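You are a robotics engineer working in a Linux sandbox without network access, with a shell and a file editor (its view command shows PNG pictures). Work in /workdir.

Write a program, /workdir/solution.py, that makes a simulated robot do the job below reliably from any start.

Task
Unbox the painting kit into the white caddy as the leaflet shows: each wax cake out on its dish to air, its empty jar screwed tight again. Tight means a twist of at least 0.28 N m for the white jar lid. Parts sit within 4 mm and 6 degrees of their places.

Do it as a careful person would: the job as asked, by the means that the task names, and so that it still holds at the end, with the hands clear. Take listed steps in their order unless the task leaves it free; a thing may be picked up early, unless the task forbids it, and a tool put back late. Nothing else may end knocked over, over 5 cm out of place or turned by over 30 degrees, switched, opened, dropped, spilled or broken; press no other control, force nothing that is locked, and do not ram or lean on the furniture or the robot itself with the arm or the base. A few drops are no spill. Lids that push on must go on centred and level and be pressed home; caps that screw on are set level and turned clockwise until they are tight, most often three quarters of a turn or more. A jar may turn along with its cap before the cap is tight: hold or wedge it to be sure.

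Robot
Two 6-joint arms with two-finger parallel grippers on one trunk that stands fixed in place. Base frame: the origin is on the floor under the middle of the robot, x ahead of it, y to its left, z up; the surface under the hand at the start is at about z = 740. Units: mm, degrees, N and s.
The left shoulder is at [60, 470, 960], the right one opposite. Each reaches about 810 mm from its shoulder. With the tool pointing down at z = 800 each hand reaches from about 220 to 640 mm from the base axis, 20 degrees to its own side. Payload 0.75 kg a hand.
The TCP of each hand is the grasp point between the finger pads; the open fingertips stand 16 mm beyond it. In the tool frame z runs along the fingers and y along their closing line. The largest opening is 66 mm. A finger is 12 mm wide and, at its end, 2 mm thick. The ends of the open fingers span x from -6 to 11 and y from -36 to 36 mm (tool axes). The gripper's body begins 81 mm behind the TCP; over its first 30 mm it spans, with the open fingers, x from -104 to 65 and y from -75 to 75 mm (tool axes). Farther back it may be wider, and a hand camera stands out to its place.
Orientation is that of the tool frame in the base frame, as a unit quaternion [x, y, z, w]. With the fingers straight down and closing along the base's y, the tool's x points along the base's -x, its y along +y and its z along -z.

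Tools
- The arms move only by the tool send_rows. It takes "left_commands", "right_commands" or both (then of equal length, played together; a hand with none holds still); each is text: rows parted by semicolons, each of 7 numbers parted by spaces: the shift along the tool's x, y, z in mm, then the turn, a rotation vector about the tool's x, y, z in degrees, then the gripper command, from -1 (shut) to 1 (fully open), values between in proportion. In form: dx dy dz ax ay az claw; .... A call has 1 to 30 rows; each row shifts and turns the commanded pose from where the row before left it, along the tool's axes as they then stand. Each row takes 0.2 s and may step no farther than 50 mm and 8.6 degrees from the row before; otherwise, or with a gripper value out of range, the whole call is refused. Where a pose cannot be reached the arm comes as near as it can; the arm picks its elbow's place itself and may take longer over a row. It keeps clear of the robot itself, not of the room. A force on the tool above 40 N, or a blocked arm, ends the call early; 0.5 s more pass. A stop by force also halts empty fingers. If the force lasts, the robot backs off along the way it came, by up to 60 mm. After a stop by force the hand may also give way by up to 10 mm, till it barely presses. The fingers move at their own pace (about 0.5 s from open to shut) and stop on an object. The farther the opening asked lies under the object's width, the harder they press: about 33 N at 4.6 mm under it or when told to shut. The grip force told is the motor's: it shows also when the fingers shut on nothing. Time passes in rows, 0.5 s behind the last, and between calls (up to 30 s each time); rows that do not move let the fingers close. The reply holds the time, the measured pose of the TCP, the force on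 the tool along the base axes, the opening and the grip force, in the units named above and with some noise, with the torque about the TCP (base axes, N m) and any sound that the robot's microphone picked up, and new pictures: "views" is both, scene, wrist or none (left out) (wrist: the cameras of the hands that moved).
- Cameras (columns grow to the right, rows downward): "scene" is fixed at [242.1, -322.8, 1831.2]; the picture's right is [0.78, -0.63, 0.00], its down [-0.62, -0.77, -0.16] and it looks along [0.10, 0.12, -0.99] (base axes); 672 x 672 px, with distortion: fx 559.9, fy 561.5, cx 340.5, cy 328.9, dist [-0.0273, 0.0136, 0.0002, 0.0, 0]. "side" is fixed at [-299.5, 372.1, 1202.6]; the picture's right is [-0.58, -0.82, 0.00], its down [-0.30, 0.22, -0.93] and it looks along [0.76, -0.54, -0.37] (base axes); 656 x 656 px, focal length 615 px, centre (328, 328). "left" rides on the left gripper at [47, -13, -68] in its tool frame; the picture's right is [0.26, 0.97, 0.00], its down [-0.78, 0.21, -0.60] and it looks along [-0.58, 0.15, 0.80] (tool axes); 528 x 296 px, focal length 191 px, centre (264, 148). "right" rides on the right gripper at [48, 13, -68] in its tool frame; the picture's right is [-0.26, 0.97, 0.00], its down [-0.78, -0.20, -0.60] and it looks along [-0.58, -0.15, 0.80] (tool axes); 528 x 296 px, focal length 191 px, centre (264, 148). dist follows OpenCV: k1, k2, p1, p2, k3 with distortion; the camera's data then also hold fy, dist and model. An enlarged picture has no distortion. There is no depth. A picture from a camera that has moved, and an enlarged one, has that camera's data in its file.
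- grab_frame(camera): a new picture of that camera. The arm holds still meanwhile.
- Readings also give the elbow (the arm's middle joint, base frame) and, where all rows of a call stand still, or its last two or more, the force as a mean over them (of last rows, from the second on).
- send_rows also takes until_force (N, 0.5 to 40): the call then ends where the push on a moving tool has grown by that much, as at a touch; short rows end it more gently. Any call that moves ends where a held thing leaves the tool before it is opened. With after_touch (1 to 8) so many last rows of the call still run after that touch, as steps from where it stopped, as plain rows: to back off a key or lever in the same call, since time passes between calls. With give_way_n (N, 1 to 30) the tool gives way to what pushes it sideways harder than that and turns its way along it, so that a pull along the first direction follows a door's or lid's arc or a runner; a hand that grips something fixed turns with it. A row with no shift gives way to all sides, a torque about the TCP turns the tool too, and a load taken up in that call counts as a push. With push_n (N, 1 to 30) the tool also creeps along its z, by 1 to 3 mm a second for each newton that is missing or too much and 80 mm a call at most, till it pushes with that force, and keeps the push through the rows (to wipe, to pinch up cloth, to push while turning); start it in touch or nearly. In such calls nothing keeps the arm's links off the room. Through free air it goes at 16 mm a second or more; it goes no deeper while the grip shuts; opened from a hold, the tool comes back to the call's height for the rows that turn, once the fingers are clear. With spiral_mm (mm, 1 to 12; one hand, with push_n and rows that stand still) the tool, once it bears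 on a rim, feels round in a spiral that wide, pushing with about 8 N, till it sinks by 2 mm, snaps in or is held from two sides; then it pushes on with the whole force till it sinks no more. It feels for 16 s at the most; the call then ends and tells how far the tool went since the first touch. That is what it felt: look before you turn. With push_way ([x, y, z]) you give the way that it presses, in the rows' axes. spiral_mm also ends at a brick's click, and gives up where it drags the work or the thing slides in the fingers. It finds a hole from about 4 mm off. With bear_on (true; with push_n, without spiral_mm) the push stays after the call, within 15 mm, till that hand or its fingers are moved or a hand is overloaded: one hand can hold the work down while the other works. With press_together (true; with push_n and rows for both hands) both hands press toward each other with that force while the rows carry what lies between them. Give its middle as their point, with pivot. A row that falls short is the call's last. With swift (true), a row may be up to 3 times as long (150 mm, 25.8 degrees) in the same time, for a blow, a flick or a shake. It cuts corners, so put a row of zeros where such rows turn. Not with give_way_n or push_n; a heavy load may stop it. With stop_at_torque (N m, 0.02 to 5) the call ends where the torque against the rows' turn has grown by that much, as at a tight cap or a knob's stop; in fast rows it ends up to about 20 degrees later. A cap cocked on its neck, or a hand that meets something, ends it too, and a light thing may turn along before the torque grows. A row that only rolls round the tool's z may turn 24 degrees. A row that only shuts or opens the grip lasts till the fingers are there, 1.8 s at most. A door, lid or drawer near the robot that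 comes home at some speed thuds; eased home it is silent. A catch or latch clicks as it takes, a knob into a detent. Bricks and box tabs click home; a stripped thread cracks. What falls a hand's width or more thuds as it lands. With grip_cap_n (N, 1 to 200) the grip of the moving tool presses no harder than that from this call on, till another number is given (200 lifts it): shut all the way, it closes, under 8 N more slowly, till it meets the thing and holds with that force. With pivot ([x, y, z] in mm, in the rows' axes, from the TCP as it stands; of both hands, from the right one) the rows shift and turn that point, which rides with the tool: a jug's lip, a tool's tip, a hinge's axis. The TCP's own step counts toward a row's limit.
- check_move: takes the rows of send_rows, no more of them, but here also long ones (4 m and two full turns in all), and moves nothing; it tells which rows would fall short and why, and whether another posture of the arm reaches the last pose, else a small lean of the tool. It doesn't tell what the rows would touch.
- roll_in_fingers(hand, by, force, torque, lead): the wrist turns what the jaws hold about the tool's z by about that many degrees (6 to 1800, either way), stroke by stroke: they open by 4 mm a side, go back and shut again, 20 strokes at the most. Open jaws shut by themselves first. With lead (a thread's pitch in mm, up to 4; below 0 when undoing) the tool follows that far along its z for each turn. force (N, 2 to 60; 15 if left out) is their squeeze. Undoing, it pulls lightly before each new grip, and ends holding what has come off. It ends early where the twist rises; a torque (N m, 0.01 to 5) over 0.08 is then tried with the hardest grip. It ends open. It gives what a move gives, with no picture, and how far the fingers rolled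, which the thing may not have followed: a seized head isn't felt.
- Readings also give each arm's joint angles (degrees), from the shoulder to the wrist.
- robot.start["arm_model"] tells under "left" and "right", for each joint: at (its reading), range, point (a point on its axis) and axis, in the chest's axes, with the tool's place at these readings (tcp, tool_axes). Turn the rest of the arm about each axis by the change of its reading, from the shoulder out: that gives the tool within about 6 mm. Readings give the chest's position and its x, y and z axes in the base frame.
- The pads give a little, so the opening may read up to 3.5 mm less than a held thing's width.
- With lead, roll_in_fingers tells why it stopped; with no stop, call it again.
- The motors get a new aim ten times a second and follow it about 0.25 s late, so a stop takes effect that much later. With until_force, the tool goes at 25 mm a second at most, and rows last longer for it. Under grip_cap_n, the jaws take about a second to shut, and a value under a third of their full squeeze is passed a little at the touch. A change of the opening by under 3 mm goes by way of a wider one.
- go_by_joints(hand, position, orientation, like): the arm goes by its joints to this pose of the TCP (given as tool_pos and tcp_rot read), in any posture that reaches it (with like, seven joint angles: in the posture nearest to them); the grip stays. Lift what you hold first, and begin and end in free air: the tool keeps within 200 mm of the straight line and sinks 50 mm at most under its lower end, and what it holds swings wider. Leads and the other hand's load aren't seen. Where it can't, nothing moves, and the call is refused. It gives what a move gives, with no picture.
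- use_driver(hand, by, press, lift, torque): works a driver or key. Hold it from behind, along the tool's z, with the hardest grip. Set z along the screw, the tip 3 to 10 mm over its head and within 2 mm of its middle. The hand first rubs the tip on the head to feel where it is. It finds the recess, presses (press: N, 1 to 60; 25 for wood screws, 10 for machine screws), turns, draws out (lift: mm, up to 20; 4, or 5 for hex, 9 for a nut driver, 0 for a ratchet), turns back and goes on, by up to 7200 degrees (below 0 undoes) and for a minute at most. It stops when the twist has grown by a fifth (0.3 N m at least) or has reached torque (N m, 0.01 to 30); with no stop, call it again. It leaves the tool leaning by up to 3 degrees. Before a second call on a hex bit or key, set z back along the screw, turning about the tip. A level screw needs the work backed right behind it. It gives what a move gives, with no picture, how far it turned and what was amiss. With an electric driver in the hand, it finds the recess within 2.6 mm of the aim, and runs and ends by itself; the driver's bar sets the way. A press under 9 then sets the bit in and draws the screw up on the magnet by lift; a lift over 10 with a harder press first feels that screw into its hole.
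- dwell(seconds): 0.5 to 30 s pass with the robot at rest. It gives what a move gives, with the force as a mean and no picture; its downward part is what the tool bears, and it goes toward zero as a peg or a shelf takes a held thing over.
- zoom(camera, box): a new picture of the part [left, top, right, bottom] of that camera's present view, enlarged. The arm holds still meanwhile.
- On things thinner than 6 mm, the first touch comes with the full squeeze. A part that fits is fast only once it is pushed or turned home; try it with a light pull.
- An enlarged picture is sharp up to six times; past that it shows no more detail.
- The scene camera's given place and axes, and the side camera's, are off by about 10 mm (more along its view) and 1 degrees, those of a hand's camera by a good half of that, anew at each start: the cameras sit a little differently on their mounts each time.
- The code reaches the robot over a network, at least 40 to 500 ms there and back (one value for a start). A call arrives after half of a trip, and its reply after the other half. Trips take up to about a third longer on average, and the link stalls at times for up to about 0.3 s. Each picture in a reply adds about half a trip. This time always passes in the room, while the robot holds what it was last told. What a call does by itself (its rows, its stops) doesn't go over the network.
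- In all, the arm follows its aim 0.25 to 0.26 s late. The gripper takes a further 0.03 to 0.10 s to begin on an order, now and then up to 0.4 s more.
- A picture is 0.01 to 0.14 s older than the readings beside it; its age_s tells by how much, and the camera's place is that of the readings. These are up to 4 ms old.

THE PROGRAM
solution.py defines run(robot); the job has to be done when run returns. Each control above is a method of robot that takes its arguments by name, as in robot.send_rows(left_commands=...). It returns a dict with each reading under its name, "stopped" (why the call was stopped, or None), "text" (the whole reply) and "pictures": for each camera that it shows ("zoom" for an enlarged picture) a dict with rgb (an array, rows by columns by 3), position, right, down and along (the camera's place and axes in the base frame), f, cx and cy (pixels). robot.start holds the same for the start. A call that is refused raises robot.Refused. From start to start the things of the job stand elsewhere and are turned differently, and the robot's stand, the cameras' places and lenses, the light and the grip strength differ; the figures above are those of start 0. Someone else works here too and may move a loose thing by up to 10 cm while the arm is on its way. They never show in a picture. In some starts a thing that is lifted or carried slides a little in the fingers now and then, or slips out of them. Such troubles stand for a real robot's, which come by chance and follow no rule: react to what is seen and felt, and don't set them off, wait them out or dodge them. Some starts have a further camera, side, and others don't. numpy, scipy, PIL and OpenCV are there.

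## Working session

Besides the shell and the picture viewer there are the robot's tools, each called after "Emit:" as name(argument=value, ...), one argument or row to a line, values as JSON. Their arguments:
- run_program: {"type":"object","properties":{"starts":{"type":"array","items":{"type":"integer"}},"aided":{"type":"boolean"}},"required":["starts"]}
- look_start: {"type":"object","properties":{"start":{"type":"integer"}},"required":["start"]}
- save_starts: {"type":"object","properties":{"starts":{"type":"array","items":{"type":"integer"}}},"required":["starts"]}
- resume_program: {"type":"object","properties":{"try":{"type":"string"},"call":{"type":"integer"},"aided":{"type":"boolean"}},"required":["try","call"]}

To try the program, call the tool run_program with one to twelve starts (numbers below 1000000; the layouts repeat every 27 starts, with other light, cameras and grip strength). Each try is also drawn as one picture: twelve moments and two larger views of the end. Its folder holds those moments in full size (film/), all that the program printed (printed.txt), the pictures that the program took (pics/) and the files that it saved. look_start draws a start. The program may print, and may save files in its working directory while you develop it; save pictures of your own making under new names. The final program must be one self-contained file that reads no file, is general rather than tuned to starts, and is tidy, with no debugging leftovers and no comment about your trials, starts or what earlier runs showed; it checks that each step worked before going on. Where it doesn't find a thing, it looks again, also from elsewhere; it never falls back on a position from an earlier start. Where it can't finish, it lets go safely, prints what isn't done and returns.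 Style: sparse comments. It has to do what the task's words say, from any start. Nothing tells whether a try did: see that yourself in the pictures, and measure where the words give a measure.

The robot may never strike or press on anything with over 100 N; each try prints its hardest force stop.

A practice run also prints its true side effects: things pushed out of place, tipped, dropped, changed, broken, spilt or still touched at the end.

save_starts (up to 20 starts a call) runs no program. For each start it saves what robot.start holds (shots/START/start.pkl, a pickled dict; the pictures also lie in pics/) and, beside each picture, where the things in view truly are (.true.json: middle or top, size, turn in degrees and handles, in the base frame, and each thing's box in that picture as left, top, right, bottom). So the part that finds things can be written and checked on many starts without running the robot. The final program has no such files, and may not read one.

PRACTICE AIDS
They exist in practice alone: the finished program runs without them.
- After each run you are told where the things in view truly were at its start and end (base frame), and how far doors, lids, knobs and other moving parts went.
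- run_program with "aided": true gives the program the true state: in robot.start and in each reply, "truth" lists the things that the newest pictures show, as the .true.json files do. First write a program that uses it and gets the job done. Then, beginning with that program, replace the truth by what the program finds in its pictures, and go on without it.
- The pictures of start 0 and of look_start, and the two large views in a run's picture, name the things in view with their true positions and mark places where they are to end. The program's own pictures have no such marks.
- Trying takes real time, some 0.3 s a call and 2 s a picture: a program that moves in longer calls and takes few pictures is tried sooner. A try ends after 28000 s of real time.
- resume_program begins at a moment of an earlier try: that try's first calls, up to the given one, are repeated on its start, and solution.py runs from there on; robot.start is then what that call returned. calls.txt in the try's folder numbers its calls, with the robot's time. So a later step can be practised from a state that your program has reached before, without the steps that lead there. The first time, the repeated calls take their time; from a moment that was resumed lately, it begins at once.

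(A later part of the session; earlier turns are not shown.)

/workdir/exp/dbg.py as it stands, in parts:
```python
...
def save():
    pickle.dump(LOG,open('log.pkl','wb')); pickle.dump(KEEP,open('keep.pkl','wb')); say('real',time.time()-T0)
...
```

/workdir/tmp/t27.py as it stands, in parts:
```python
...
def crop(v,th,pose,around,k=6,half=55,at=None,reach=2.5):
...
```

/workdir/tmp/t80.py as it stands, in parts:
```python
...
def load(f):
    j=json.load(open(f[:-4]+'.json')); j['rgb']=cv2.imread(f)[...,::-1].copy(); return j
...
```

Emit:
run_program(
  starts=[275,280,286,287,288,292,294,299],
)

```text
start 275: the program ran to its end; ended at 817 s after 455 calls; force stops 0; side effects: none; picture: runs/044_start275/film.png
truly, at the start (base frame, mm): wax jar middle [358.0, 313.0, 767.0], turned 38.0 degrees; pink wax cake middle [365.0, 275.0, 758.0], turned -90.0 degrees; lilac sorting tray middle [424.0, 254.0, 761.0], turned 88.0 degrees; pink placing pen middle [427.0, -282.0, 778.0], turned 90.0 degrees; pink drill tube middle [567.0, -361.0, 780.0], turned 125.0 degrees; wax jar middle [315.0, 18.0, 763.0], turned 150.0 degrees; blue wax cake middle [365.0, 179.0, 758.0], turned -90.0 degrees; lilac sorting tray middle [525.0, 155.0, 761.0], turned -168.0 degrees; blue placing pen middle [427.0, -392.0, 778.0], turned 90.0 degrees; blue drill tube middle [640.0, -362.0, 752.0], turned -91.0 degrees; guarded tweezers middle [427.0, -337.0, 774.0], turned 90.0 degrees; white jar lid middle [358.0, 313.0, 778.0], turned 38.0 degrees; white jar lid middle [315.0, 18.0, 774.0], turned 150.0 degrees; purple kit carton middle [445.0, 227.0, 759.0], turned -90.0 degrees; upturned carton top middle [445.0, -337.0, 763.0], turned -90.0 degrees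; white desk caddy middle [470.0, -55.0, 775.0], turned -90.0 degrees
truly, at the end (base frame, mm): wax jar middle [409.0, -159.0, 771.0], turned -130.0 degrees; pink wax cake middle [409.0, -19.0, 766.0], turned 62.0 degrees; lilac sorting tray middle [468.0, 8.0, 768.0], turned -90.0 degrees; pink placing pen middle [535.0, -3.0, 817.0], turned -97.0 degrees; pink drill tube middle [534.0, 51.0, 803.0], turned 99.0 degrees; wax jar middle [408.0, 51.0, 771.0], turned 169.0 degrees; blue wax cake middle [409.0, -90.0, 766.0], turned 63.0 degrees; lilac sorting tray middle [468.0, -117.0, 768.0], turned 90.0 degrees; blue placing pen middle [535.0, -106.0, 817.0], turned -120.0 degrees; blue drill tube middle [534.0, -160.0, 803.0], turned -26.0 degrees; guarded tweezers middle [535.0, -56.0, 817.0], turned -90.0 degrees; white jar lid middle [409.0, -159.0, 782.0], turned -130.0 degrees; white jar lid middle [408.0, 51.0, 782.0], turned 169.0 degrees
All parts are in the caddy, and both lids are tight.

start 280: the program ran to its end; ended at 678 s after 431 calls; force stops 0; side effects: none; picture: runs/044_start280/film.png
truly, at the start (base frame, mm): wax jar middle [357.0, 358.0, 759.0], turned 31.0 degrees; pink wax cake middle [315.0, 275.0, 758.0], turned -90.0 degrees; lilac sorting tray middle [458.0, 222.0, 761.0], turned -56.0 degrees; pink placing pen middle [377.0, -282.0, 778.0], turned 90.0 degrees; pink drill tube middle [583.0, -421.0, 767.0], turned -59.0 degrees; wax jar middle [273.0, -66.0, 763.0], turned 29.0 degrees; blue wax cake middle [315.0, 179.0, 758.0], turned -90.0 degrees; lilac sorting tray middle [574.0, 231.0, 754.0], turned 108.0 degrees; blue placing pen middle [377.0, -392.0, 778.0], turned 90.0 degrees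; blue drill tube middle [290.0, -420.0, 780.0], turned -85.0 degrees; guarded tweezers middle [377.0, -337.0, 774.0], turned 90.0 degrees; white jar lid middle [357.0, 362.0, 770.0], turned 31.0 degrees; white jar lid middle [273.0, -66.0, 774.0], turned 29.0 degrees; upturned carton top middle [395.0, -337.0, 763.0], turned -90.0 degrees; unboxing project board middle [395.0, -55.0, 744.0], turned -90.0 degrees; white desk caddy middle [420.0, -55.0, 775.0], turned -90.0 degrees
truly, at the end (base frame, mm): wax jar middle [359.0, 51.0, 771.0], turned -16.0 degrees; pink wax cake middle [359.0, -19.0, 766.0], turned 53.0 degrees; lilac sorting tray middle [419.0, 8.0, 768.0], turned 90.0 degrees; pink placing pen middle [484.0, -2.0, 817.0], turned -115.0 degrees; pink drill tube middle [485.0, 50.0, 803.0], turned -51.0 degrees; wax jar middle [359.0, -160.0, 771.0], turned 92.0 degrees; blue wax cake middle [360.0, -92.0, 766.0], turned 77.0 degrees; lilac sorting tray middle [419.0, -116.0, 768.0], turned 90.0 degrees; blue placing pen middle [485.0, -107.0, 817.0], turned -141.0 degrees; blue drill tube middle [485.0, -159.0, 803.0], turned 129.0 degrees; guarded tweezers middle [485.0, -55.0, 817.0], turned -89.0 degrees; white jar lid middle [359.0, 51.0, 782.0], turned -16.0 degrees; white jar lid middle [359.0, -160.0, 782.0], turned 92.0 degrees; purple kit carton middle [395.0, 227.0, 759.0], turned -90.0 degrees; upturned carton top middle [394.0, -339.0, 763.0], turned -90.0 degrees; unboxing project board middle [395.0, -55.0, 744.0], turned -90.0 degrees
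All parts are in the caddy, and both lids are tight.

start 286: the program ran to its end; ended at 774 s after 459 calls; force stops 0; side effects: none; picture: runs/044_start286/film.png
truly, at the start (base frame, mm): wax jar middle [323.0, 369.0, 754.0], turned 159.0 degrees; pink wax cake middle [315.0, 275.0, 758.0], turned -90.0 degrees; lilac sorting tray middle [390.0, 192.0, 761.0], turned 103.0 degrees; pink placing pen middle [377.0, -283.0, 778.0], turned 90.0 degrees; pink drill tube middle [280.0, -292.0, 780.0], turned 60.0 degrees; wax jar middle [469.0, 269.0, 767.0], turned 115.0 degrees; blue wax cake middle [315.0, 179.0, 758.0], turned -90.0 degrees; lilac sorting tray middle [570.0, 251.0, 754.0], turned -77.0 degrees; blue placing pen middle [377.0, -393.0, 778.0], turned 90.0 degrees; blue drill tube middle [580.0, -288.0, 760.0], turned 97.0 degrees; guarded tweezers middle [377.0, -337.0, 774.0], turned 90.0 degrees; white jar lid middle [323.0, 369.0, 765.0], turned 158.0 degrees; white jar lid middle [469.0, 269.0, 778.0], turned 115.0 degrees; white desk caddy middle [420.0, -55.0, 775.0], turned -90.0 degrees; unboxing project board middle [395.0, -55.0, 744.0], turned -90.0 degrees; upturned carton top middle [395.0, -337.0, 763.0], turned -90.0 degrees
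truly, at the end (base frame, mm): wax jar middle [358.0, -160.0, 771.0], turned -12.0 degrees; pink wax cake middle [359.0, -19.0, 766.0], turned -2.0 degrees; lilac sorting tray middle [418.0, 8.0, 768.0], turned -90.0 degrees; pink placing pen middle [485.0, -3.0, 817.0], turned -108.0 degrees; pink drill tube middle [485.0, 49.0, 803.0], turned -51.0 degrees; wax jar middle [359.0, 50.0, 771.0], turned -42.0 degrees; blue wax cake middle [360.0, -92.0, 766.0], turned 75.0 degrees; lilac sorting tray middle [418.0, -117.0, 768.0], turned -90.0 degrees; blue placing pen middle [484.0, -107.0, 817.0], turned -142.0 degrees; blue drill tube middle [484.0, -160.0, 803.0], turned 79.0 degrees; guarded tweezers middle [485.0, -55.0, 817.0], turned -90.0 degrees; white jar lid middle [358.0, -160.0, 782.0], turned -12.0 degrees; white jar lid middle [359.0, 50.0, 782.0], turned -42.0 degrees; purple kit carton middle [395.0, 227.0, 759.0], turned -90.0 degrees; upturned carton top middle [394.0, -339.0, 763.0], turned -90.0 degrees; unboxing project board middle [395.0, -55.0, 744.0], turned -90.0 degrees
Trying again: the blue tube is not where it was thought to be
Trying again: the blue tube is not where it was thought to be
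All parts are in the caddy, and both lids are tight.

start 287: the program ran to its end; ended at 629 s after 427 calls; force stops 0; side effects: none; picture: runs/044_start287/film.png
truly, at the start (base frame, mm): wax jar middle [480.0, 158.0, 767.0], turned -82.0 degrees; pink wax cake middle [312.0, 272.0, 758.0], turned -86.0 degrees; lilac sorting tray middle [400.0, 227.0, 761.0], turned -90.0 degrees; pink placing pen middle [377.0, -283.0, 778.0], turned 90.0 degrees; pink drill tube middle [312.0, -250.0, 780.0], turned -3.0 degrees; wax jar middle [334.0, 297.0, 773.0], turned -146.0 degrees; blue wax cake middle [315.0, 179.0, 758.0], turned -90.0 degrees; lilac sorting tray middle [488.0, 242.0, 761.0], turned -80.0 degrees; blue placing pen middle [377.0, -393.0, 778.0], turned 90.0 degrees; blue drill tube middle [543.0, -104.0, 776.0], turned -126.0 degrees; guarded tweezers middle [377.0, -337.0, 774.0], turned 90.0 degrees; white jar lid middle [480.0, 158.0, 778.0], turned -82.0 degrees; white jar lid middle [344.0, 292.0, 775.0], turned -146.0 degrees; white desk caddy middle [420.0, -55.0, 775.0], turned -90.0 degrees; unboxing project board middle [395.0, -55.0, 744.0], turned -90.0 degrees; upturned carton top middle [395.0, -337.0, 763.0], turned -90.0 degrees
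truly, at the end (base frame, mm): wax jar middle [359.0, 51.0, 771.0], turned -94.0 degrees; pink wax cake middle [360.0, -20.0, 766.0], turned -167.0 degrees; lilac sorting tray middle [418.0, 8.0, 768.0], turned 90.0 degrees; pink placing pen middle [485.0, -3.0, 817.0], turned -110.0 degrees; pink drill tube middle [484.0, 50.0, 803.0], turned 149.0 degrees; wax jar middle [358.0, -159.0, 771.0], turned 132.0 degrees; blue wax cake middle [359.0, -90.0, 766.0], turned 149.0 degrees; lilac sorting tray middle [419.0, -117.0, 768.0], turned 90.0 degrees; blue placing pen middle [485.0, -107.0, 817.0], turned -127.0 degrees; blue drill tube middle [484.0, -160.0, 803.0], turned 173.0 degrees; guarded tweezers middle [486.0, -55.0, 817.0], turned -90.0 degrees; white jar lid middle [359.0, 51.0, 782.0], turned -94.0 degrees; white jar lid middle [358.0, -159.0, 782.0], turned 132.0 degrees; purple kit carton middle [395.0, 227.0, 759.0], turned -90.0 degrees; upturned carton top middle [395.0, -339.0, 763.0], turned -90.0 degrees; unboxing project board middle [395.0, -55.0, 744.0], turned -90.0 degrees
Trying again: the tweezers is not where it was thought to be
All parts are in the caddy, and both lids are tight.

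start 288: the program ran to its end; ended at 668 s after 448 calls; force stops 0; side effects: none; picture: runs/044_start288/film.png
truly, at the start (base frame, mm): wax jar middle [306.0, -105.0, 763.0], turned 57.0 degrees; pink wax cake middle [365.0, 225.0, 762.0], turned -90.0 degrees; lilac sorting tray middle [357.0, 213.0, 761.0], turned 80.0 degrees; pink placing pen middle [427.0, -333.0, 778.0], turned 90.0 degrees; pink drill tube middle [551.0, -360.0, 780.0], turned 76.0 degrees; wax jar middle [323.0, 14.0, 763.0], turned -123.0 degrees; blue wax cake middle [365.0, 129.0, 758.0], turned -90.0 degrees; lilac sorting tray middle [530.0, 177.0, 761.0], turned -90.0 degrees; blue placing pen middle [427.0, -443.0, 778.0], turned 90.0 degrees; blue drill tube middle [309.0, -213.0, 776.0], turned -78.0 degrees; guarded tweezers middle [427.0, -387.0, 774.0], turned 90.0 degrees; white jar lid middle [306.0, -105.0, 774.0], turned 57.0 degrees; white jar lid middle [323.0, 14.0, 774.0], turned -123.0 degrees; upturned carton top middle [445.0, -387.0, 763.0], turned -90.0 degrees; purple kit carton middle [445.0, 177.0, 759.0], turned -90.0 degrees; unboxing project board middle [445.0, -105.0, 744.0], turned -90.0 degrees
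truly, at the end (base frame, mm): wax jar middle [410.0, -210.0, 771.0], turned 88.0 degrees; pink wax cake middle [409.0, -69.0, 766.0], turned -175.0 degrees; lilac sorting tray middle [469.0, -42.0, 768.0], turned -90.0 degrees; pink placing pen middle [536.0, -53.0, 817.0], turned -112.0 degrees; pink drill tube middle [535.0, 1.0, 803.0], turned -16.0 degrees; wax jar middle [409.0, 1.0, 771.0], turned -43.0 degrees; blue wax cake middle [411.0, -141.0, 766.0], turned 14.0 degrees; lilac sorting tray middle [468.0, -167.0, 768.0], turned -90.0 degrees; blue placing pen middle [535.0, -156.0, 817.0], turned -132.0 degrees; blue drill tube middle [535.0, -211.0, 803.0], turned 100.0 degrees; guarded tweezers middle [535.0, -105.0, 817.0], turned -90.0 degrees; white jar lid middle [410.0, -210.0, 782.0], turned 88.0 degrees; white jar lid middle [409.0, 1.0, 782.0], turned -43.0 degrees
All parts are in the caddy, and both lids are tight.

start 292: the program ran to its end; ended at 894 s after 463 calls; force stops 0; side effects: none; picture: runs/044_start292/film.png
truly, at the start (base frame, mm): wax jar middle [490.0, 94.0, 767.0], turned 27.0 degrees; pink wax cake middle [365.0, 225.0, 758.0], turned -90.0 degrees; lilac sorting tray middle [359.0, 155.0, 761.0], turned 90.0 degrees; pink placing pen middle [427.0, -333.0, 778.0], turned 90.0 degrees; pink drill tube middle [597.0, -445.0, 776.0], turned 82.0 degrees; wax jar middle [324.0, 315.0, 754.0], turned 98.0 degrees; blue wax cake middle [363.0, 129.0, 762.0], turned -89.0 degrees; lilac sorting tray middle [505.0, 222.0, 761.0], turned -163.0 degrees; blue placing pen middle [427.0, -443.0, 778.0], turned 90.0 degrees; blue drill tube middle [546.0, -421.0, 780.0], turned 135.0 degrees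; guarded tweezers middle [427.0, -387.0, 774.0], turned 90.0 degrees; white jar lid middle [490.0, 94.0, 778.0], turned 27.0 degrees; white jar lid middle [324.0, 315.0, 765.0], turned 98.0 degrees; unboxing project board middle [445.0, -105.0, 744.0], turned -90.0 degrees; white desk caddy middle [470.0, -105.0, 775.0], turned -90.0 degrees; purple kit carton middle [445.0, 177.0, 759.0], turned -90.0 degrees
truly, at the end (base frame, mm): wax jar middle [409.0, 1.0, 771.0], turned 14.0 degrees; pink wax cake middle [410.0, -68.0, 766.0], turned 91.0 degrees; lilac sorting tray middle [469.0, -166.0, 768.0], turned -90.0 degrees; pink placing pen middle [534.0, -53.0, 817.0], turned -100.0 degrees; pink drill tube middle [535.0, 0.0, 803.0], turned 83.0 degrees; wax jar middle [409.0, -209.0, 771.0], turned 76.0 degrees; blue wax cake middle [409.0, -141.0, 766.0], turned -20.0 degrees; lilac sorting tray middle [469.0, -43.0, 768.0], turned 90.0 degrees; blue placing pen middle [535.0, -157.0, 817.0], turned -129.0 degrees; blue drill tube middle [536.0, -209.0, 803.0], turned -115.0 degrees; guarded tweezers middle [535.0, -105.0, 817.0], turned -90.0 degrees; white jar lid middle [409.0, 1.0, 782.0], turned 14.0 degrees; white jar lid middle [409.0, -209.0, 782.0], turned 76.0 degrees
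All parts are in the caddy, and both lids are tight.

start 294: the program ran to its end; ended at 846 s after 471 calls; force stops 0; side effects: none; picture: runs/044_start294/film.png
truly, at the start (base frame, mm): wax jar middle [360.0, 217.0, 767.0], turned -123.0 degrees; pink wax cake middle [365.0, 275.0, 758.0], turned -90.0 degrees; lilac sorting tray middle [450.0, 227.0, 761.0], turned -90.0 degrees; pink placing pen middle [427.0, -283.0, 778.0], turned 90.0 degrees; pink drill tube middle [625.0, -146.0, 767.0], turned -106.0 degrees; wax jar middle [351.0, 142.0, 767.0], turned -105.0 degrees; blue wax cake middle [365.0, 179.0, 758.0], turned -90.0 degrees; lilac sorting tray middle [526.0, 275.0, 761.0], turned -100.0 degrees; blue placing pen middle [427.0, -393.0, 778.0], turned 90.0 degrees; blue drill tube middle [632.0, -275.0, 752.0], turned 90.0 degrees; guarded tweezers middle [427.0, -337.0, 774.0], turned 90.0 degrees; white jar lid middle [360.0, 217.0, 778.0], turned -123.0 degrees; white jar lid middle [351.0, 142.0, 778.0], turned -105.0 degrees; purple kit carton middle [445.0, 227.0, 759.0], turned -90.0 degrees; unboxing project board middle [445.0, -55.0, 744.0], turned -90.0 degrees; white desk caddy middle [470.0, -55.0, 775.0], turned -90.0 degrees
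truly, at the end (base frame, mm): wax jar middle [408.0, -159.0, 771.0], turned 13.0 degrees; pink wax cake middle [409.0, -21.0, 766.0], turned 127.0 degrees; lilac sorting tray middle [468.0, -118.0, 768.0], turned 90.0 degrees; pink placing pen middle [534.0, -3.0, 817.0], turned -104.0 degrees; pink drill tube middle [535.0, 51.0, 803.0], turned -73.0 degrees; wax jar middle [409.0, 50.0, 771.0], turned 14.0 degrees; blue wax cake middle [409.0, -92.0, 766.0], turned 165.0 degrees; lilac sorting tray middle [470.0, 6.0, 768.0], turned 90.0 degrees; blue placing pen middle [535.0, -107.0, 817.0], turned -123.0 degrees; blue drill tube middle [534.0, -161.0, 803.0], turned 17.0 degrees; guarded tweezers middle [534.0, -55.0, 817.0], turned -90.0 degrees; white jar lid middle [408.0, -159.0, 782.0], turned 13.0 degrees; white jar lid middle [409.0, 50.0, 782.0], turned 14.0 degrees
All parts are in the caddy, and both lids are tight.

start 299: the program ran to its end; ended at 910 s after 635 calls; force stops 0; side effects: none; picture: runs/044_start299/film.png
truly, at the start (base frame, mm): wax jar middle [321.0, 178.0, 767.0], turned 61.0 degrees; pink wax cake middle [315.0, 275.0, 758.0], turned -90.0 degrees; lilac sorting tray middle [415.0, 168.0, 761.0], turned 90.0 degrees; pink placing pen middle [377.0, -283.0, 778.0], turned 90.0 degrees; pink drill tube middle [545.0, -215.0, 776.0], turned 161.0 degrees; wax jar middle [291.0, 36.0, 763.0], turned -109.0 degrees; blue wax cake middle [320.0, 178.0, 762.0], turned -18.0 degrees; lilac sorting tray middle [492.0, 243.0, 761.0], turned 78.0 degrees; blue placing pen middle [377.0, -393.0, 778.0], turned 90.0 degrees; blue drill tube middle [569.0, -342.0, 767.0], turned -141.0 degrees; guarded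 tweezers middle [377.0, -337.0, 774.0], turned 90.0 degrees; white jar lid middle [321.0, 178.0, 778.0], turned 61.0 degrees; white jar lid middle [291.0, 36.0, 774.0], turned -109.0 degrees; purple kit carton middle [395.0, 227.0, 759.0], turned -90.0 degrees; white desk caddy middle [420.0, -55.0, 775.0], turned -90.0 degrees; unboxing project board middle [395.0, -55.0, 744.0], turned -90.0 degrees
truly, at the end (base frame, mm): wax jar middle [358.0, -160.0, 771.0], turned -27.0 degrees; pink wax cake middle [359.0, -19.0, 766.0], turned 175.0 degrees; lilac sorting tray middle [419.0, -117.0, 768.0], turned -90.0 degrees; pink placing pen middle [484.0, -3.0, 817.0], turned -114.0 degrees; pink drill tube middle [484.0, 49.0, 803.0], turned 141.0 degrees; wax jar middle [359.0, 49.0, 771.0], turned -14.0 degrees; blue wax cake middle [359.0, -91.0, 766.0], turned 38.0 degrees; lilac sorting tray middle [419.0, 7.0, 768.0], turned 90.0 degrees; blue placing pen middle [485.0, -107.0, 817.0], turned -137.0 degrees; blue drill tube middle [484.0, -161.0, 803.0], turned 106.0 degrees; guarded tweezers middle [485.0, -55.0, 817.0], turned -90.0 degrees; white jar lid middle [358.0, -160.0, 782.0], turned -94.0 degrees; white jar lid middle [359.0, 49.0, 782.0], turned -14.0 degrees; purple kit carton middle [395.0, 227.0, 759.0], turned -90.0 degrees; upturned carton top middle [394.0, -340.0, 763.0], turned -90.0 degrees; unboxing project board middle [395.0, -55.0, 744.0], turned -90.0 degrees
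All parts are in the caddy, and both lids are tight.
```

```bash
cd /workdir; grep -n "tight" solution.py | cut -c1-160
```

```text
1245:    slack, bounds, tight = 0.16, (1.5, 2.5, 4), False
1842:        return at_goal and (not isinstance(thing, Jar) or thing.tight)
1965:            jar.tight = all(j.tight for j in lost_jars)
2363:        if isinstance(move.thing, Jar) and not move.thing.tight and move.grip.tilt < 60:
2417:            self.tighten()
2420:        self.jar.tight = cake is None or cake.pose is not None
2522:    def tighten(self):
2532:        raise Trouble("the lid does not get tight")
2751:                suspect = not cover.level if cover in trays else not cover.tight
2816:    print("Not done: " + ", ".join(left) if left else "All parts are in the caddy, and both lids are tight.")
```

```bash
cd /workdir; ls runs/044_start299/film; python3 - <<'E'
from PIL import Image, ImageDraw
import glob
dirs=sorted(glob.glob('/workdir/runs/044_*'))
W=Image.new('RGB',(4*400,2*400))
for i,d in enumerate(dirs):
    f=sorted(glob.glob(d+'/pics/*_scene.png'))[-1]
    im=Image.open(f).convert('RGB')
    import json,numpy as np
    j=json.load(open(f[:-4]+'.json'))
    p=np.array([470,-80,770.])-np.array(j['position'])
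    u=j['cx']+j['f']*p@j['right']/(p@j['along']); v=j['cy']+j['f']*p@j['down']/(p@j['along'])
    c=im.crop((int(u-140),int(v-140),int(u+140),int(v+140))).resize((400,400),Image.LANCZOS)
    ImageDraw.Draw(c).text((4,4),d.split('_')[-1],fill='yellow')
    W.paste(c,(i%4*400,i//4*400))
W.save('/workdir/tmp/m.png')
E
```

```text
00_0s.png
01_41s.png
02_94s.png
03_140s.png
04_197s.png
05_291s.png
06_429s.png
07_555s.png
08_679s.png
09_771s.png
10_861s.png
11_910s.png
```

View /workdir/tmp/m.png

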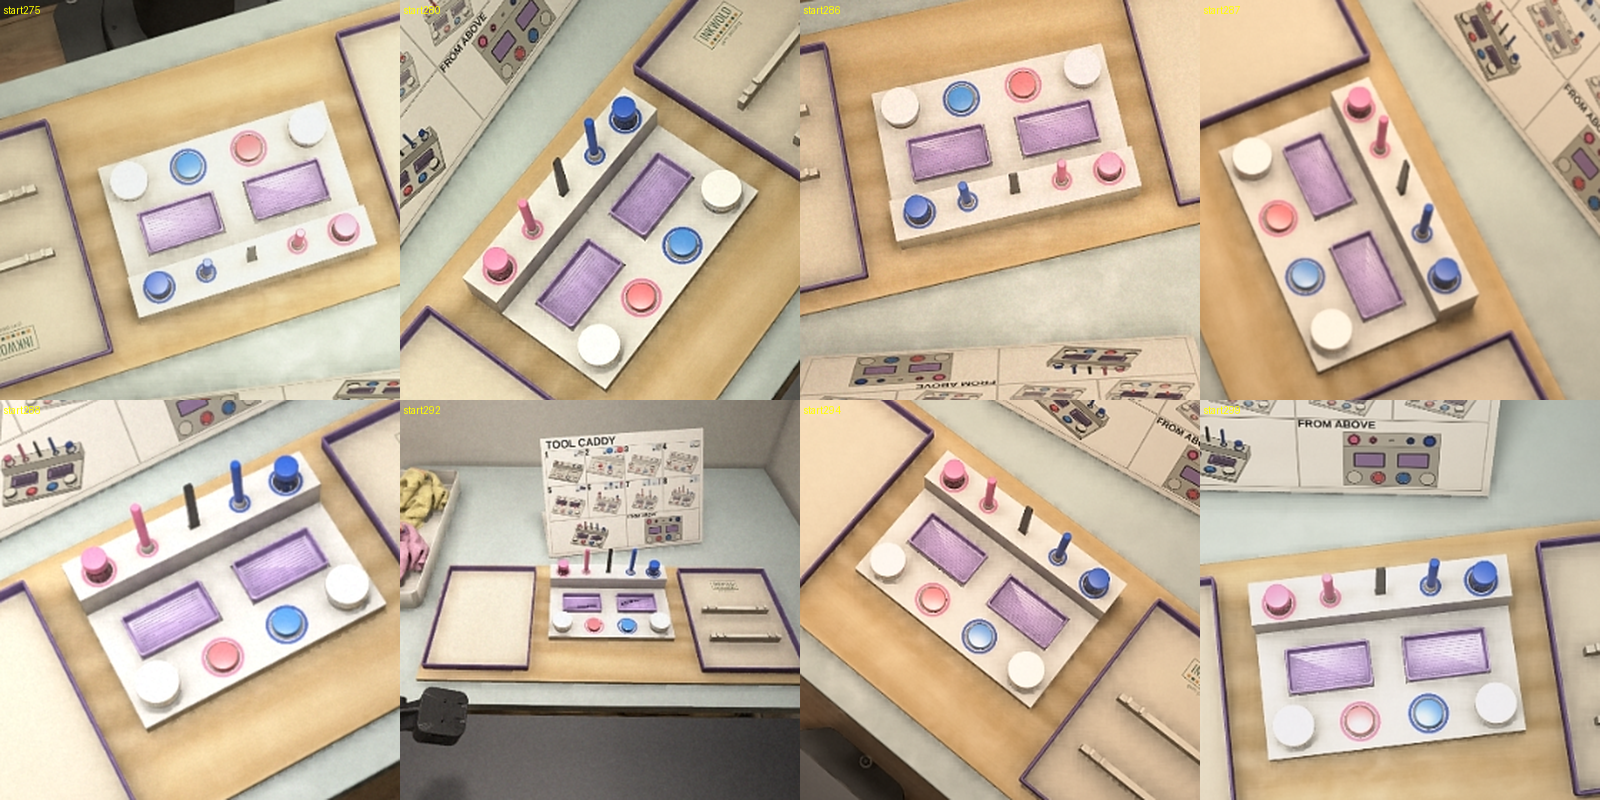

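Emit:
save_starts(
  starts=[5000,5001,5002,5003,5004,5005,5006,5007,5008,5009,5010,5011,5012,5013,5014,5015,5016,5017,5018,5019],
)

```text
shots/5000: start.pkl, pics/000_scene.true.json, pics/000_right.true.json, pics/000_left.true.json, pics/000_side.true.json
shots/5001: start.pkl, pics/000_scene.true.json, pics/000_right.true.json, pics/000_left.true.json, pics/000_side.true.json
shots/5002: start.pkl, pics/000_scene.true.json, pics/000_right.true.json, pics/000_left.true.json, pics/000_side.true.json
shots/5003: start.pkl, pics/000_scene.true.json, pics/000_right.true.json, pics/000_left.true.json, pics/000_side.true.json
shots/5004: start.pkl, pics/000_scene.true.json, pics/000_right.true.json, pics/000_left.true.json, pics/000_side.true.json
shots/5005: start.pkl, pics/000_scene.true.json, pics/000_right.true.json, pics/000_left.true.json, pics/000_side.true.json
shots/5006: start.pkl, pics/000_scene.true.json, pics/000_right.true.json, pics/000_left.true.json, pics/000_side.true.json
shots/5007: start.pkl, pics/000_scene.true.json, pics/000_right.true.json, pics/000_left.true.json, pics/000_side.true.json
shots/5008: start.pkl, pics/000_scene.true.json, pics/000_right.true.json, pics/000_left.true.json, pics/000_side.true.json
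shots/5009: start.pkl, pics/000_scene.true.json, pics/000_right.true.json, pics/000_left.true.json, pics/000_side.true.json
shots/5010: start.pkl, pics/000_scene.true.json, pics/000_right.true.json, pics/000_left.true.json, pics/000_side.true.json
shots/5011: start.pkl, pics/000_scene.true.json, pics/000_right.true.json, pics/000_left.true.json, pics/000_side.true.json
shots/5012: start.pkl, pics/000_scene.true.json, pics/000_right.true.json, pics/000_left.true.json, pics/000_side.true.json
shots/5013: start.pkl, pics/000_scene.true.json, pics/000_right.true.json, pics/000_left.true.json, pics/000_side.true.json
shots/5014: start.pkl, pics/000_scene.true.json, pics/000_right.true.json, pics/000_left.true.json, pics/000_side.true.json
shots/5015: start.pkl, pics/000_scene.true.json, pics/000_right.true.json, pics/000_left.true.json, pics/000_side.true.json
shots/5016: start.pkl, pics/000_scene.true.json, pics/000_right.true.json, pics/000_left.true.json, pics/000_side.true.json
shots/5017: start.pkl, pics/000_scene.true.json, pics/000_right.true.json, pics/000_left.true.json, pics/000_side.true.json
shots/5018: start.pkl, pics/000_scene.true.json, pics/000_right.true.json, pics/000_left.true.json, pics/000_side.true.json
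shots/5019: start.pkl, pics/000_scene.true.json, pics/000_right.true.json, pics/000_left.true.json, pics/000_side.true.json
```

Emit:
save_starts(
  starts=[5020,5021,5022,5023,5024,5025,5026,5027,5028,5029,5030,5031,5032,5033,5034,5035,5036,5037,5038,5039],
)

```text
shots/5020: start.pkl, pics/000_scene.true.json, pics/000_right.true.json, pics/000_left.true.json, pics/000_side.true.json
shots/5021: start.pkl, pics/000_scene.true.json, pics/000_right.true.json, pics/000_left.true.json, pics/000_side.true.json
shots/5022: start.pkl, pics/000_scene.true.json, pics/000_right.true.json, pics/000_left.true.json, pics/000_side.true.json
shots/5023: start.pkl, pics/000_scene.true.json, pics/000_right.true.json, pics/000_left.true.json, pics/000_side.true.json
shots/5024: start.pkl, pics/000_scene.true.json, pics/000_right.true.json, pics/000_left.true.json, pics/000_side.true.json
shots/5025: start.pkl, pics/000_scene.true.json, pics/000_right.true.json, pics/000_left.true.json, pics/000_side.true.json
shots/5026: start.pkl, pics/000_scene.true.json, pics/000_right.true.json, pics/000_left.true.json, pics/000_side.true.json
shots/5027: start.pkl, pics/000_scene.true.json, pics/000_right.true.json, pics/000_left.true.json, pics/000_side.true.json
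shots/5028: start.pkl, pics/000_scene.true.json, pics/000_right.true.json, pics/000_left.true.json, pics/000_side.true.json
shots/5029: start.pkl, pics/000_scene.true.json, pics/000_right.true.json, pics/000_left.true.json, pics/000_side.true.json
shots/5030: start.pkl, pics/000_scene.true.json, pics/000_right.true.json, pics/000_left.true.json, pics/000_side.true.json
shots/5031: start.pkl, pics/000_scene.true.json, pics/000_right.true.json, pics/000_left.true.json, pics/000_side.true.json
shots/5032: start.pkl, pics/000_scene.true.json, pics/000_right.true.json, pics/000_left.true.json, pics/000_side.true.json
shots/5033: start.pkl, pics/000_scene.true.json, pics/000_right.true.json, pics/000_left.true.json, pics/000_side.true.json
shots/5034: start.pkl, pics/000_scene.true.json, pics/000_right.true.json, pics/000_left.true.json, pics/000_side.true.json
shots/5035: start.pkl, pics/000_scene.true.json, pics/000_right.true.json, pics/000_left.true.json, pics/000_side.true.json
shots/5036: start.pkl, pics/000_scene.true.json, pics/000_right.true.json, pics/000_left.true.json, pics/000_side.true.json
shots/5037: start.pkl, pics/000_scene.true.json, pics/000_right.true.json, pics/000_left.true.json, pics/000_side.true.json
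shots/5038: start.pkl, pics/000_scene.true.json, pics/000_right.true.json, pics/000_left.true.json, pics/000_side.true.json
shots/5039: start.pkl, pics/000_scene.true.json, pics/000_right.true.json, pics/000_left.true.json, pics/000_side.true.json
```

Emit:
save_starts(
  starts=[5040,5041,5042,5043,5044,5045,5046,5047,5048,5049,5050,5051,5052,5053,5054,5055,5056,5057,5058,5059],
)

```text
shots/5040: start.pkl, pics/000_scene.true.json, pics/000_right.true.json, pics/000_left.true.json, pics/000_side.true.json
shots/5041: start.pkl, pics/000_scene.true.json, pics/000_right.true.json, pics/000_left.true.json, pics/000_side.true.json
shots/5042: start.pkl, pics/000_scene.true.json, pics/000_right.true.json, pics/000_left.true.json, pics/000_side.true.json
shots/5043: start.pkl, pics/000_scene.true.json, pics/000_right.true.json, pics/000_left.true.json, pics/000_side.true.json
shots/5044: start.pkl, pics/000_scene.true.json, pics/000_right.true.json, pics/000_left.true.json, pics/000_side.true.json
shots/5045: start.pkl, pics/000_scene.true.json, pics/000_right.true.json, pics/000_left.true.json, pics/000_side.true.json
shots/5046: start.pkl, pics/000_scene.true.json, pics/000_right.true.json, pics/000_left.true.json, pics/000_side.true.json
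shots/5047: start.pkl, pics/000_scene.true.json, pics/000_right.true.json, pics/000_left.true.json, pics/000_side.true.json
shots/5048: start.pkl, pics/000_scene.true.json, pics/000_right.true.json, pics/000_left.true.json, pics/000_side.true.json
shots/5049: start.pkl, pics/000_scene.true.json, pics/000_right.true.json, pics/000_left.true.json, pics/000_side.true.json
shots/5050: start.pkl, pics/000_scene.true.json, pics/000_right.true.json, pics/000_left.true.json, pics/000_side.true.json
shots/5051: start.pkl, pics/000_scene.true.json, pics/000_right.true.json, pics/000_left.true.json, pics/000_side.true.json
shots/5052: start.pkl, pics/000_scene.true.json, pics/000_right.true.json, pics/000_left.true.json, pics/000_side.true.json
shots/5053: start.pkl, pics/000_scene.true.json, pics/000_right.true.json, pics/000_left.true.json, pics/000_side.true.json
shots/5054: start.pkl, pics/000_scene.true.json, pics/000_right.true.json, pics/000_left.true.json, pics/000_side.true.json
shots/5055: start.pkl, pics/000_scene.true.json, pics/000_right.true.json, pics/000_left.true.json, pics/000_side.true.json
shots/5056: start.pkl, pics/000_scene.true.json, pics/000_right.true.json, pics/000_left.true.json, pics/000_side.true.json
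shots/5057: start.pkl, pics/000_scene.true.json, pics/000_right.true.json, pics/000_left.true.json, pics/000_side.true.json
shots/5058: start.pkl, pics/000_scene.true.json, pics/000_right.true.json, pics/000_left.true.json, pics/000_side.true.json
shots/5059: start.pkl, pics/000_scene.true.json, pics/000_right.true.json, pics/000_left.true.json, pics/000_side.true.json
```

```bash
cd /workdir; python3 - <<'E'
import pickle,glob,numpy as np
from PIL import Image, ImageDraw
rows=[]
ds=sorted(glob.glob('/workdir/shots/50??'))+sorted(glob.glob('/workdir/shots/10[01]?'))
W=Image.new('RGB',(10*170,8*170))
for i,d in enumerate(ds):
    s=pickle.load(open(d+'/start.pkl','rb'))
    p=s['pictures']['scene']
    a=np.array(p['along']); tilt=np.degrees(np.arccos(-a[2]))
    n=int(d.split('/')[-1])
    rgb=p['rgb'].astype(float)
    rows.append((round(tilt),n,n%27,np.round(p['position']).tolist(),round(p['f']),rgb.shape[:2],np.round(rgb.mean((0,1))).tolist(),round((rgb.min(2)>250).mean(),3)))
    im=Image.fromarray(p['rgb']).resize((170,170),Image.LANCZOS); ImageDraw.Draw(im).text((2,2),str(n),fill='yellow'); W.paste(im,(i%10*170,i//10*170))
W.save('/workdir/tmp/m.png')
for r in sorted(rows,reverse=True)[:10]: print(r)
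print()
for r in sorted(rows,key=lambda r:sum(r[6]))[:4]: print(r)
print()
for r in sorted(rows,key=lambda r:-r[7])[:4]: print(r)
E
```

```text
(44, 1000, 1, [-245.0, 1034.0, 2138.0], 882, (672, 672), [101.0, 99.0, 92.0], np.float64(0.0))
(25, 5053, 4, [667.0, 185.0, 1735.0], 552, (672, 672), [144.0, 134.0, 120.0], np.float64(0.001))
(24, 5054, 5, [134.0, 401.0, 2098.0], 839, (672, 672), [115.0, 111.0, 104.0], np.float64(0.0))
(23, 5001, 6, [139.0, -484.0, 2081.0], 804, (672, 672), [147.0, 141.0, 134.0], np.float64(0.012))
(23, 1019, 20, [-23.0, -131.0, 1739.0], 646, (672, 672), [112.0, 111.0, 107.0], np.float64(0.0))
(23, 1009, 10, [-151.0, 166.0, 2128.0], 831, (672, 672), [130.0, 119.0, 106.0], np.float64(0.0))
(22, 5017, 22, [-10.0, -309.0, 2093.0], 841, (672, 672), [135.0, 123.0, 108.0], np.float64(0.0))
(22, 1007, 8, [1.0, 275.0, 2104.0], 870, (672, 672), [137.0, 135.0, 127.0], np.float64(0.0))
(21, 5056, 7, [635.0, 224.0, 1855.0], 544, (672, 672), [137.0, 124.0, 109.0], np.float64(0.0))
(21, 5031, 9, [158.0, 183.0, 1792.0], 574, (672, 672), [123.0, 113.0, 104.0], np.float64(0.0))

(15, 1013, 14, [113.0, -247.0, 1761.0], 580, (672, 672), [100.0, 93.0, 84.0], np.float64(0.0))
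(44, 1000, 1, [-245.0, 1034.0, 2138.0], 882, (672, 672), [101.0, 99.0, 92.0], np.float64(0.0))
(18, 5022, 0, [166.0, -388.0, 1798.0], 585, (672, 672), [113.0, 105.0, 89.0], np.float64(0.0))
(14, 5023, 1, [91.0, 80.0, 1853.0], 586, (672, 672), [115.0, 106.0, 94.0], np.float64(0.0))

(14, 5035, 13, [566.0, -170.0, 1751.0], 612, (672, 672), [177.0, 174.0, 166.0], np.float64(0.26))
(14, 5033, 11, [627.0, -143.0, 2226.0], 882, (672, 672), [155.0, 148.0, 135.0], np.float64(0.05))
(16, 5052, 3, [50.0, -195.0, 2128.0], 879, (672, 672), [156.0, 155.0, 150.0], np.float64(0.031))
(15, 5055, 6, [417.0, -320.0, 1798.0], 680, (672, 672), [161.0, 150.0, 137.0], np.float64(0.03))
```

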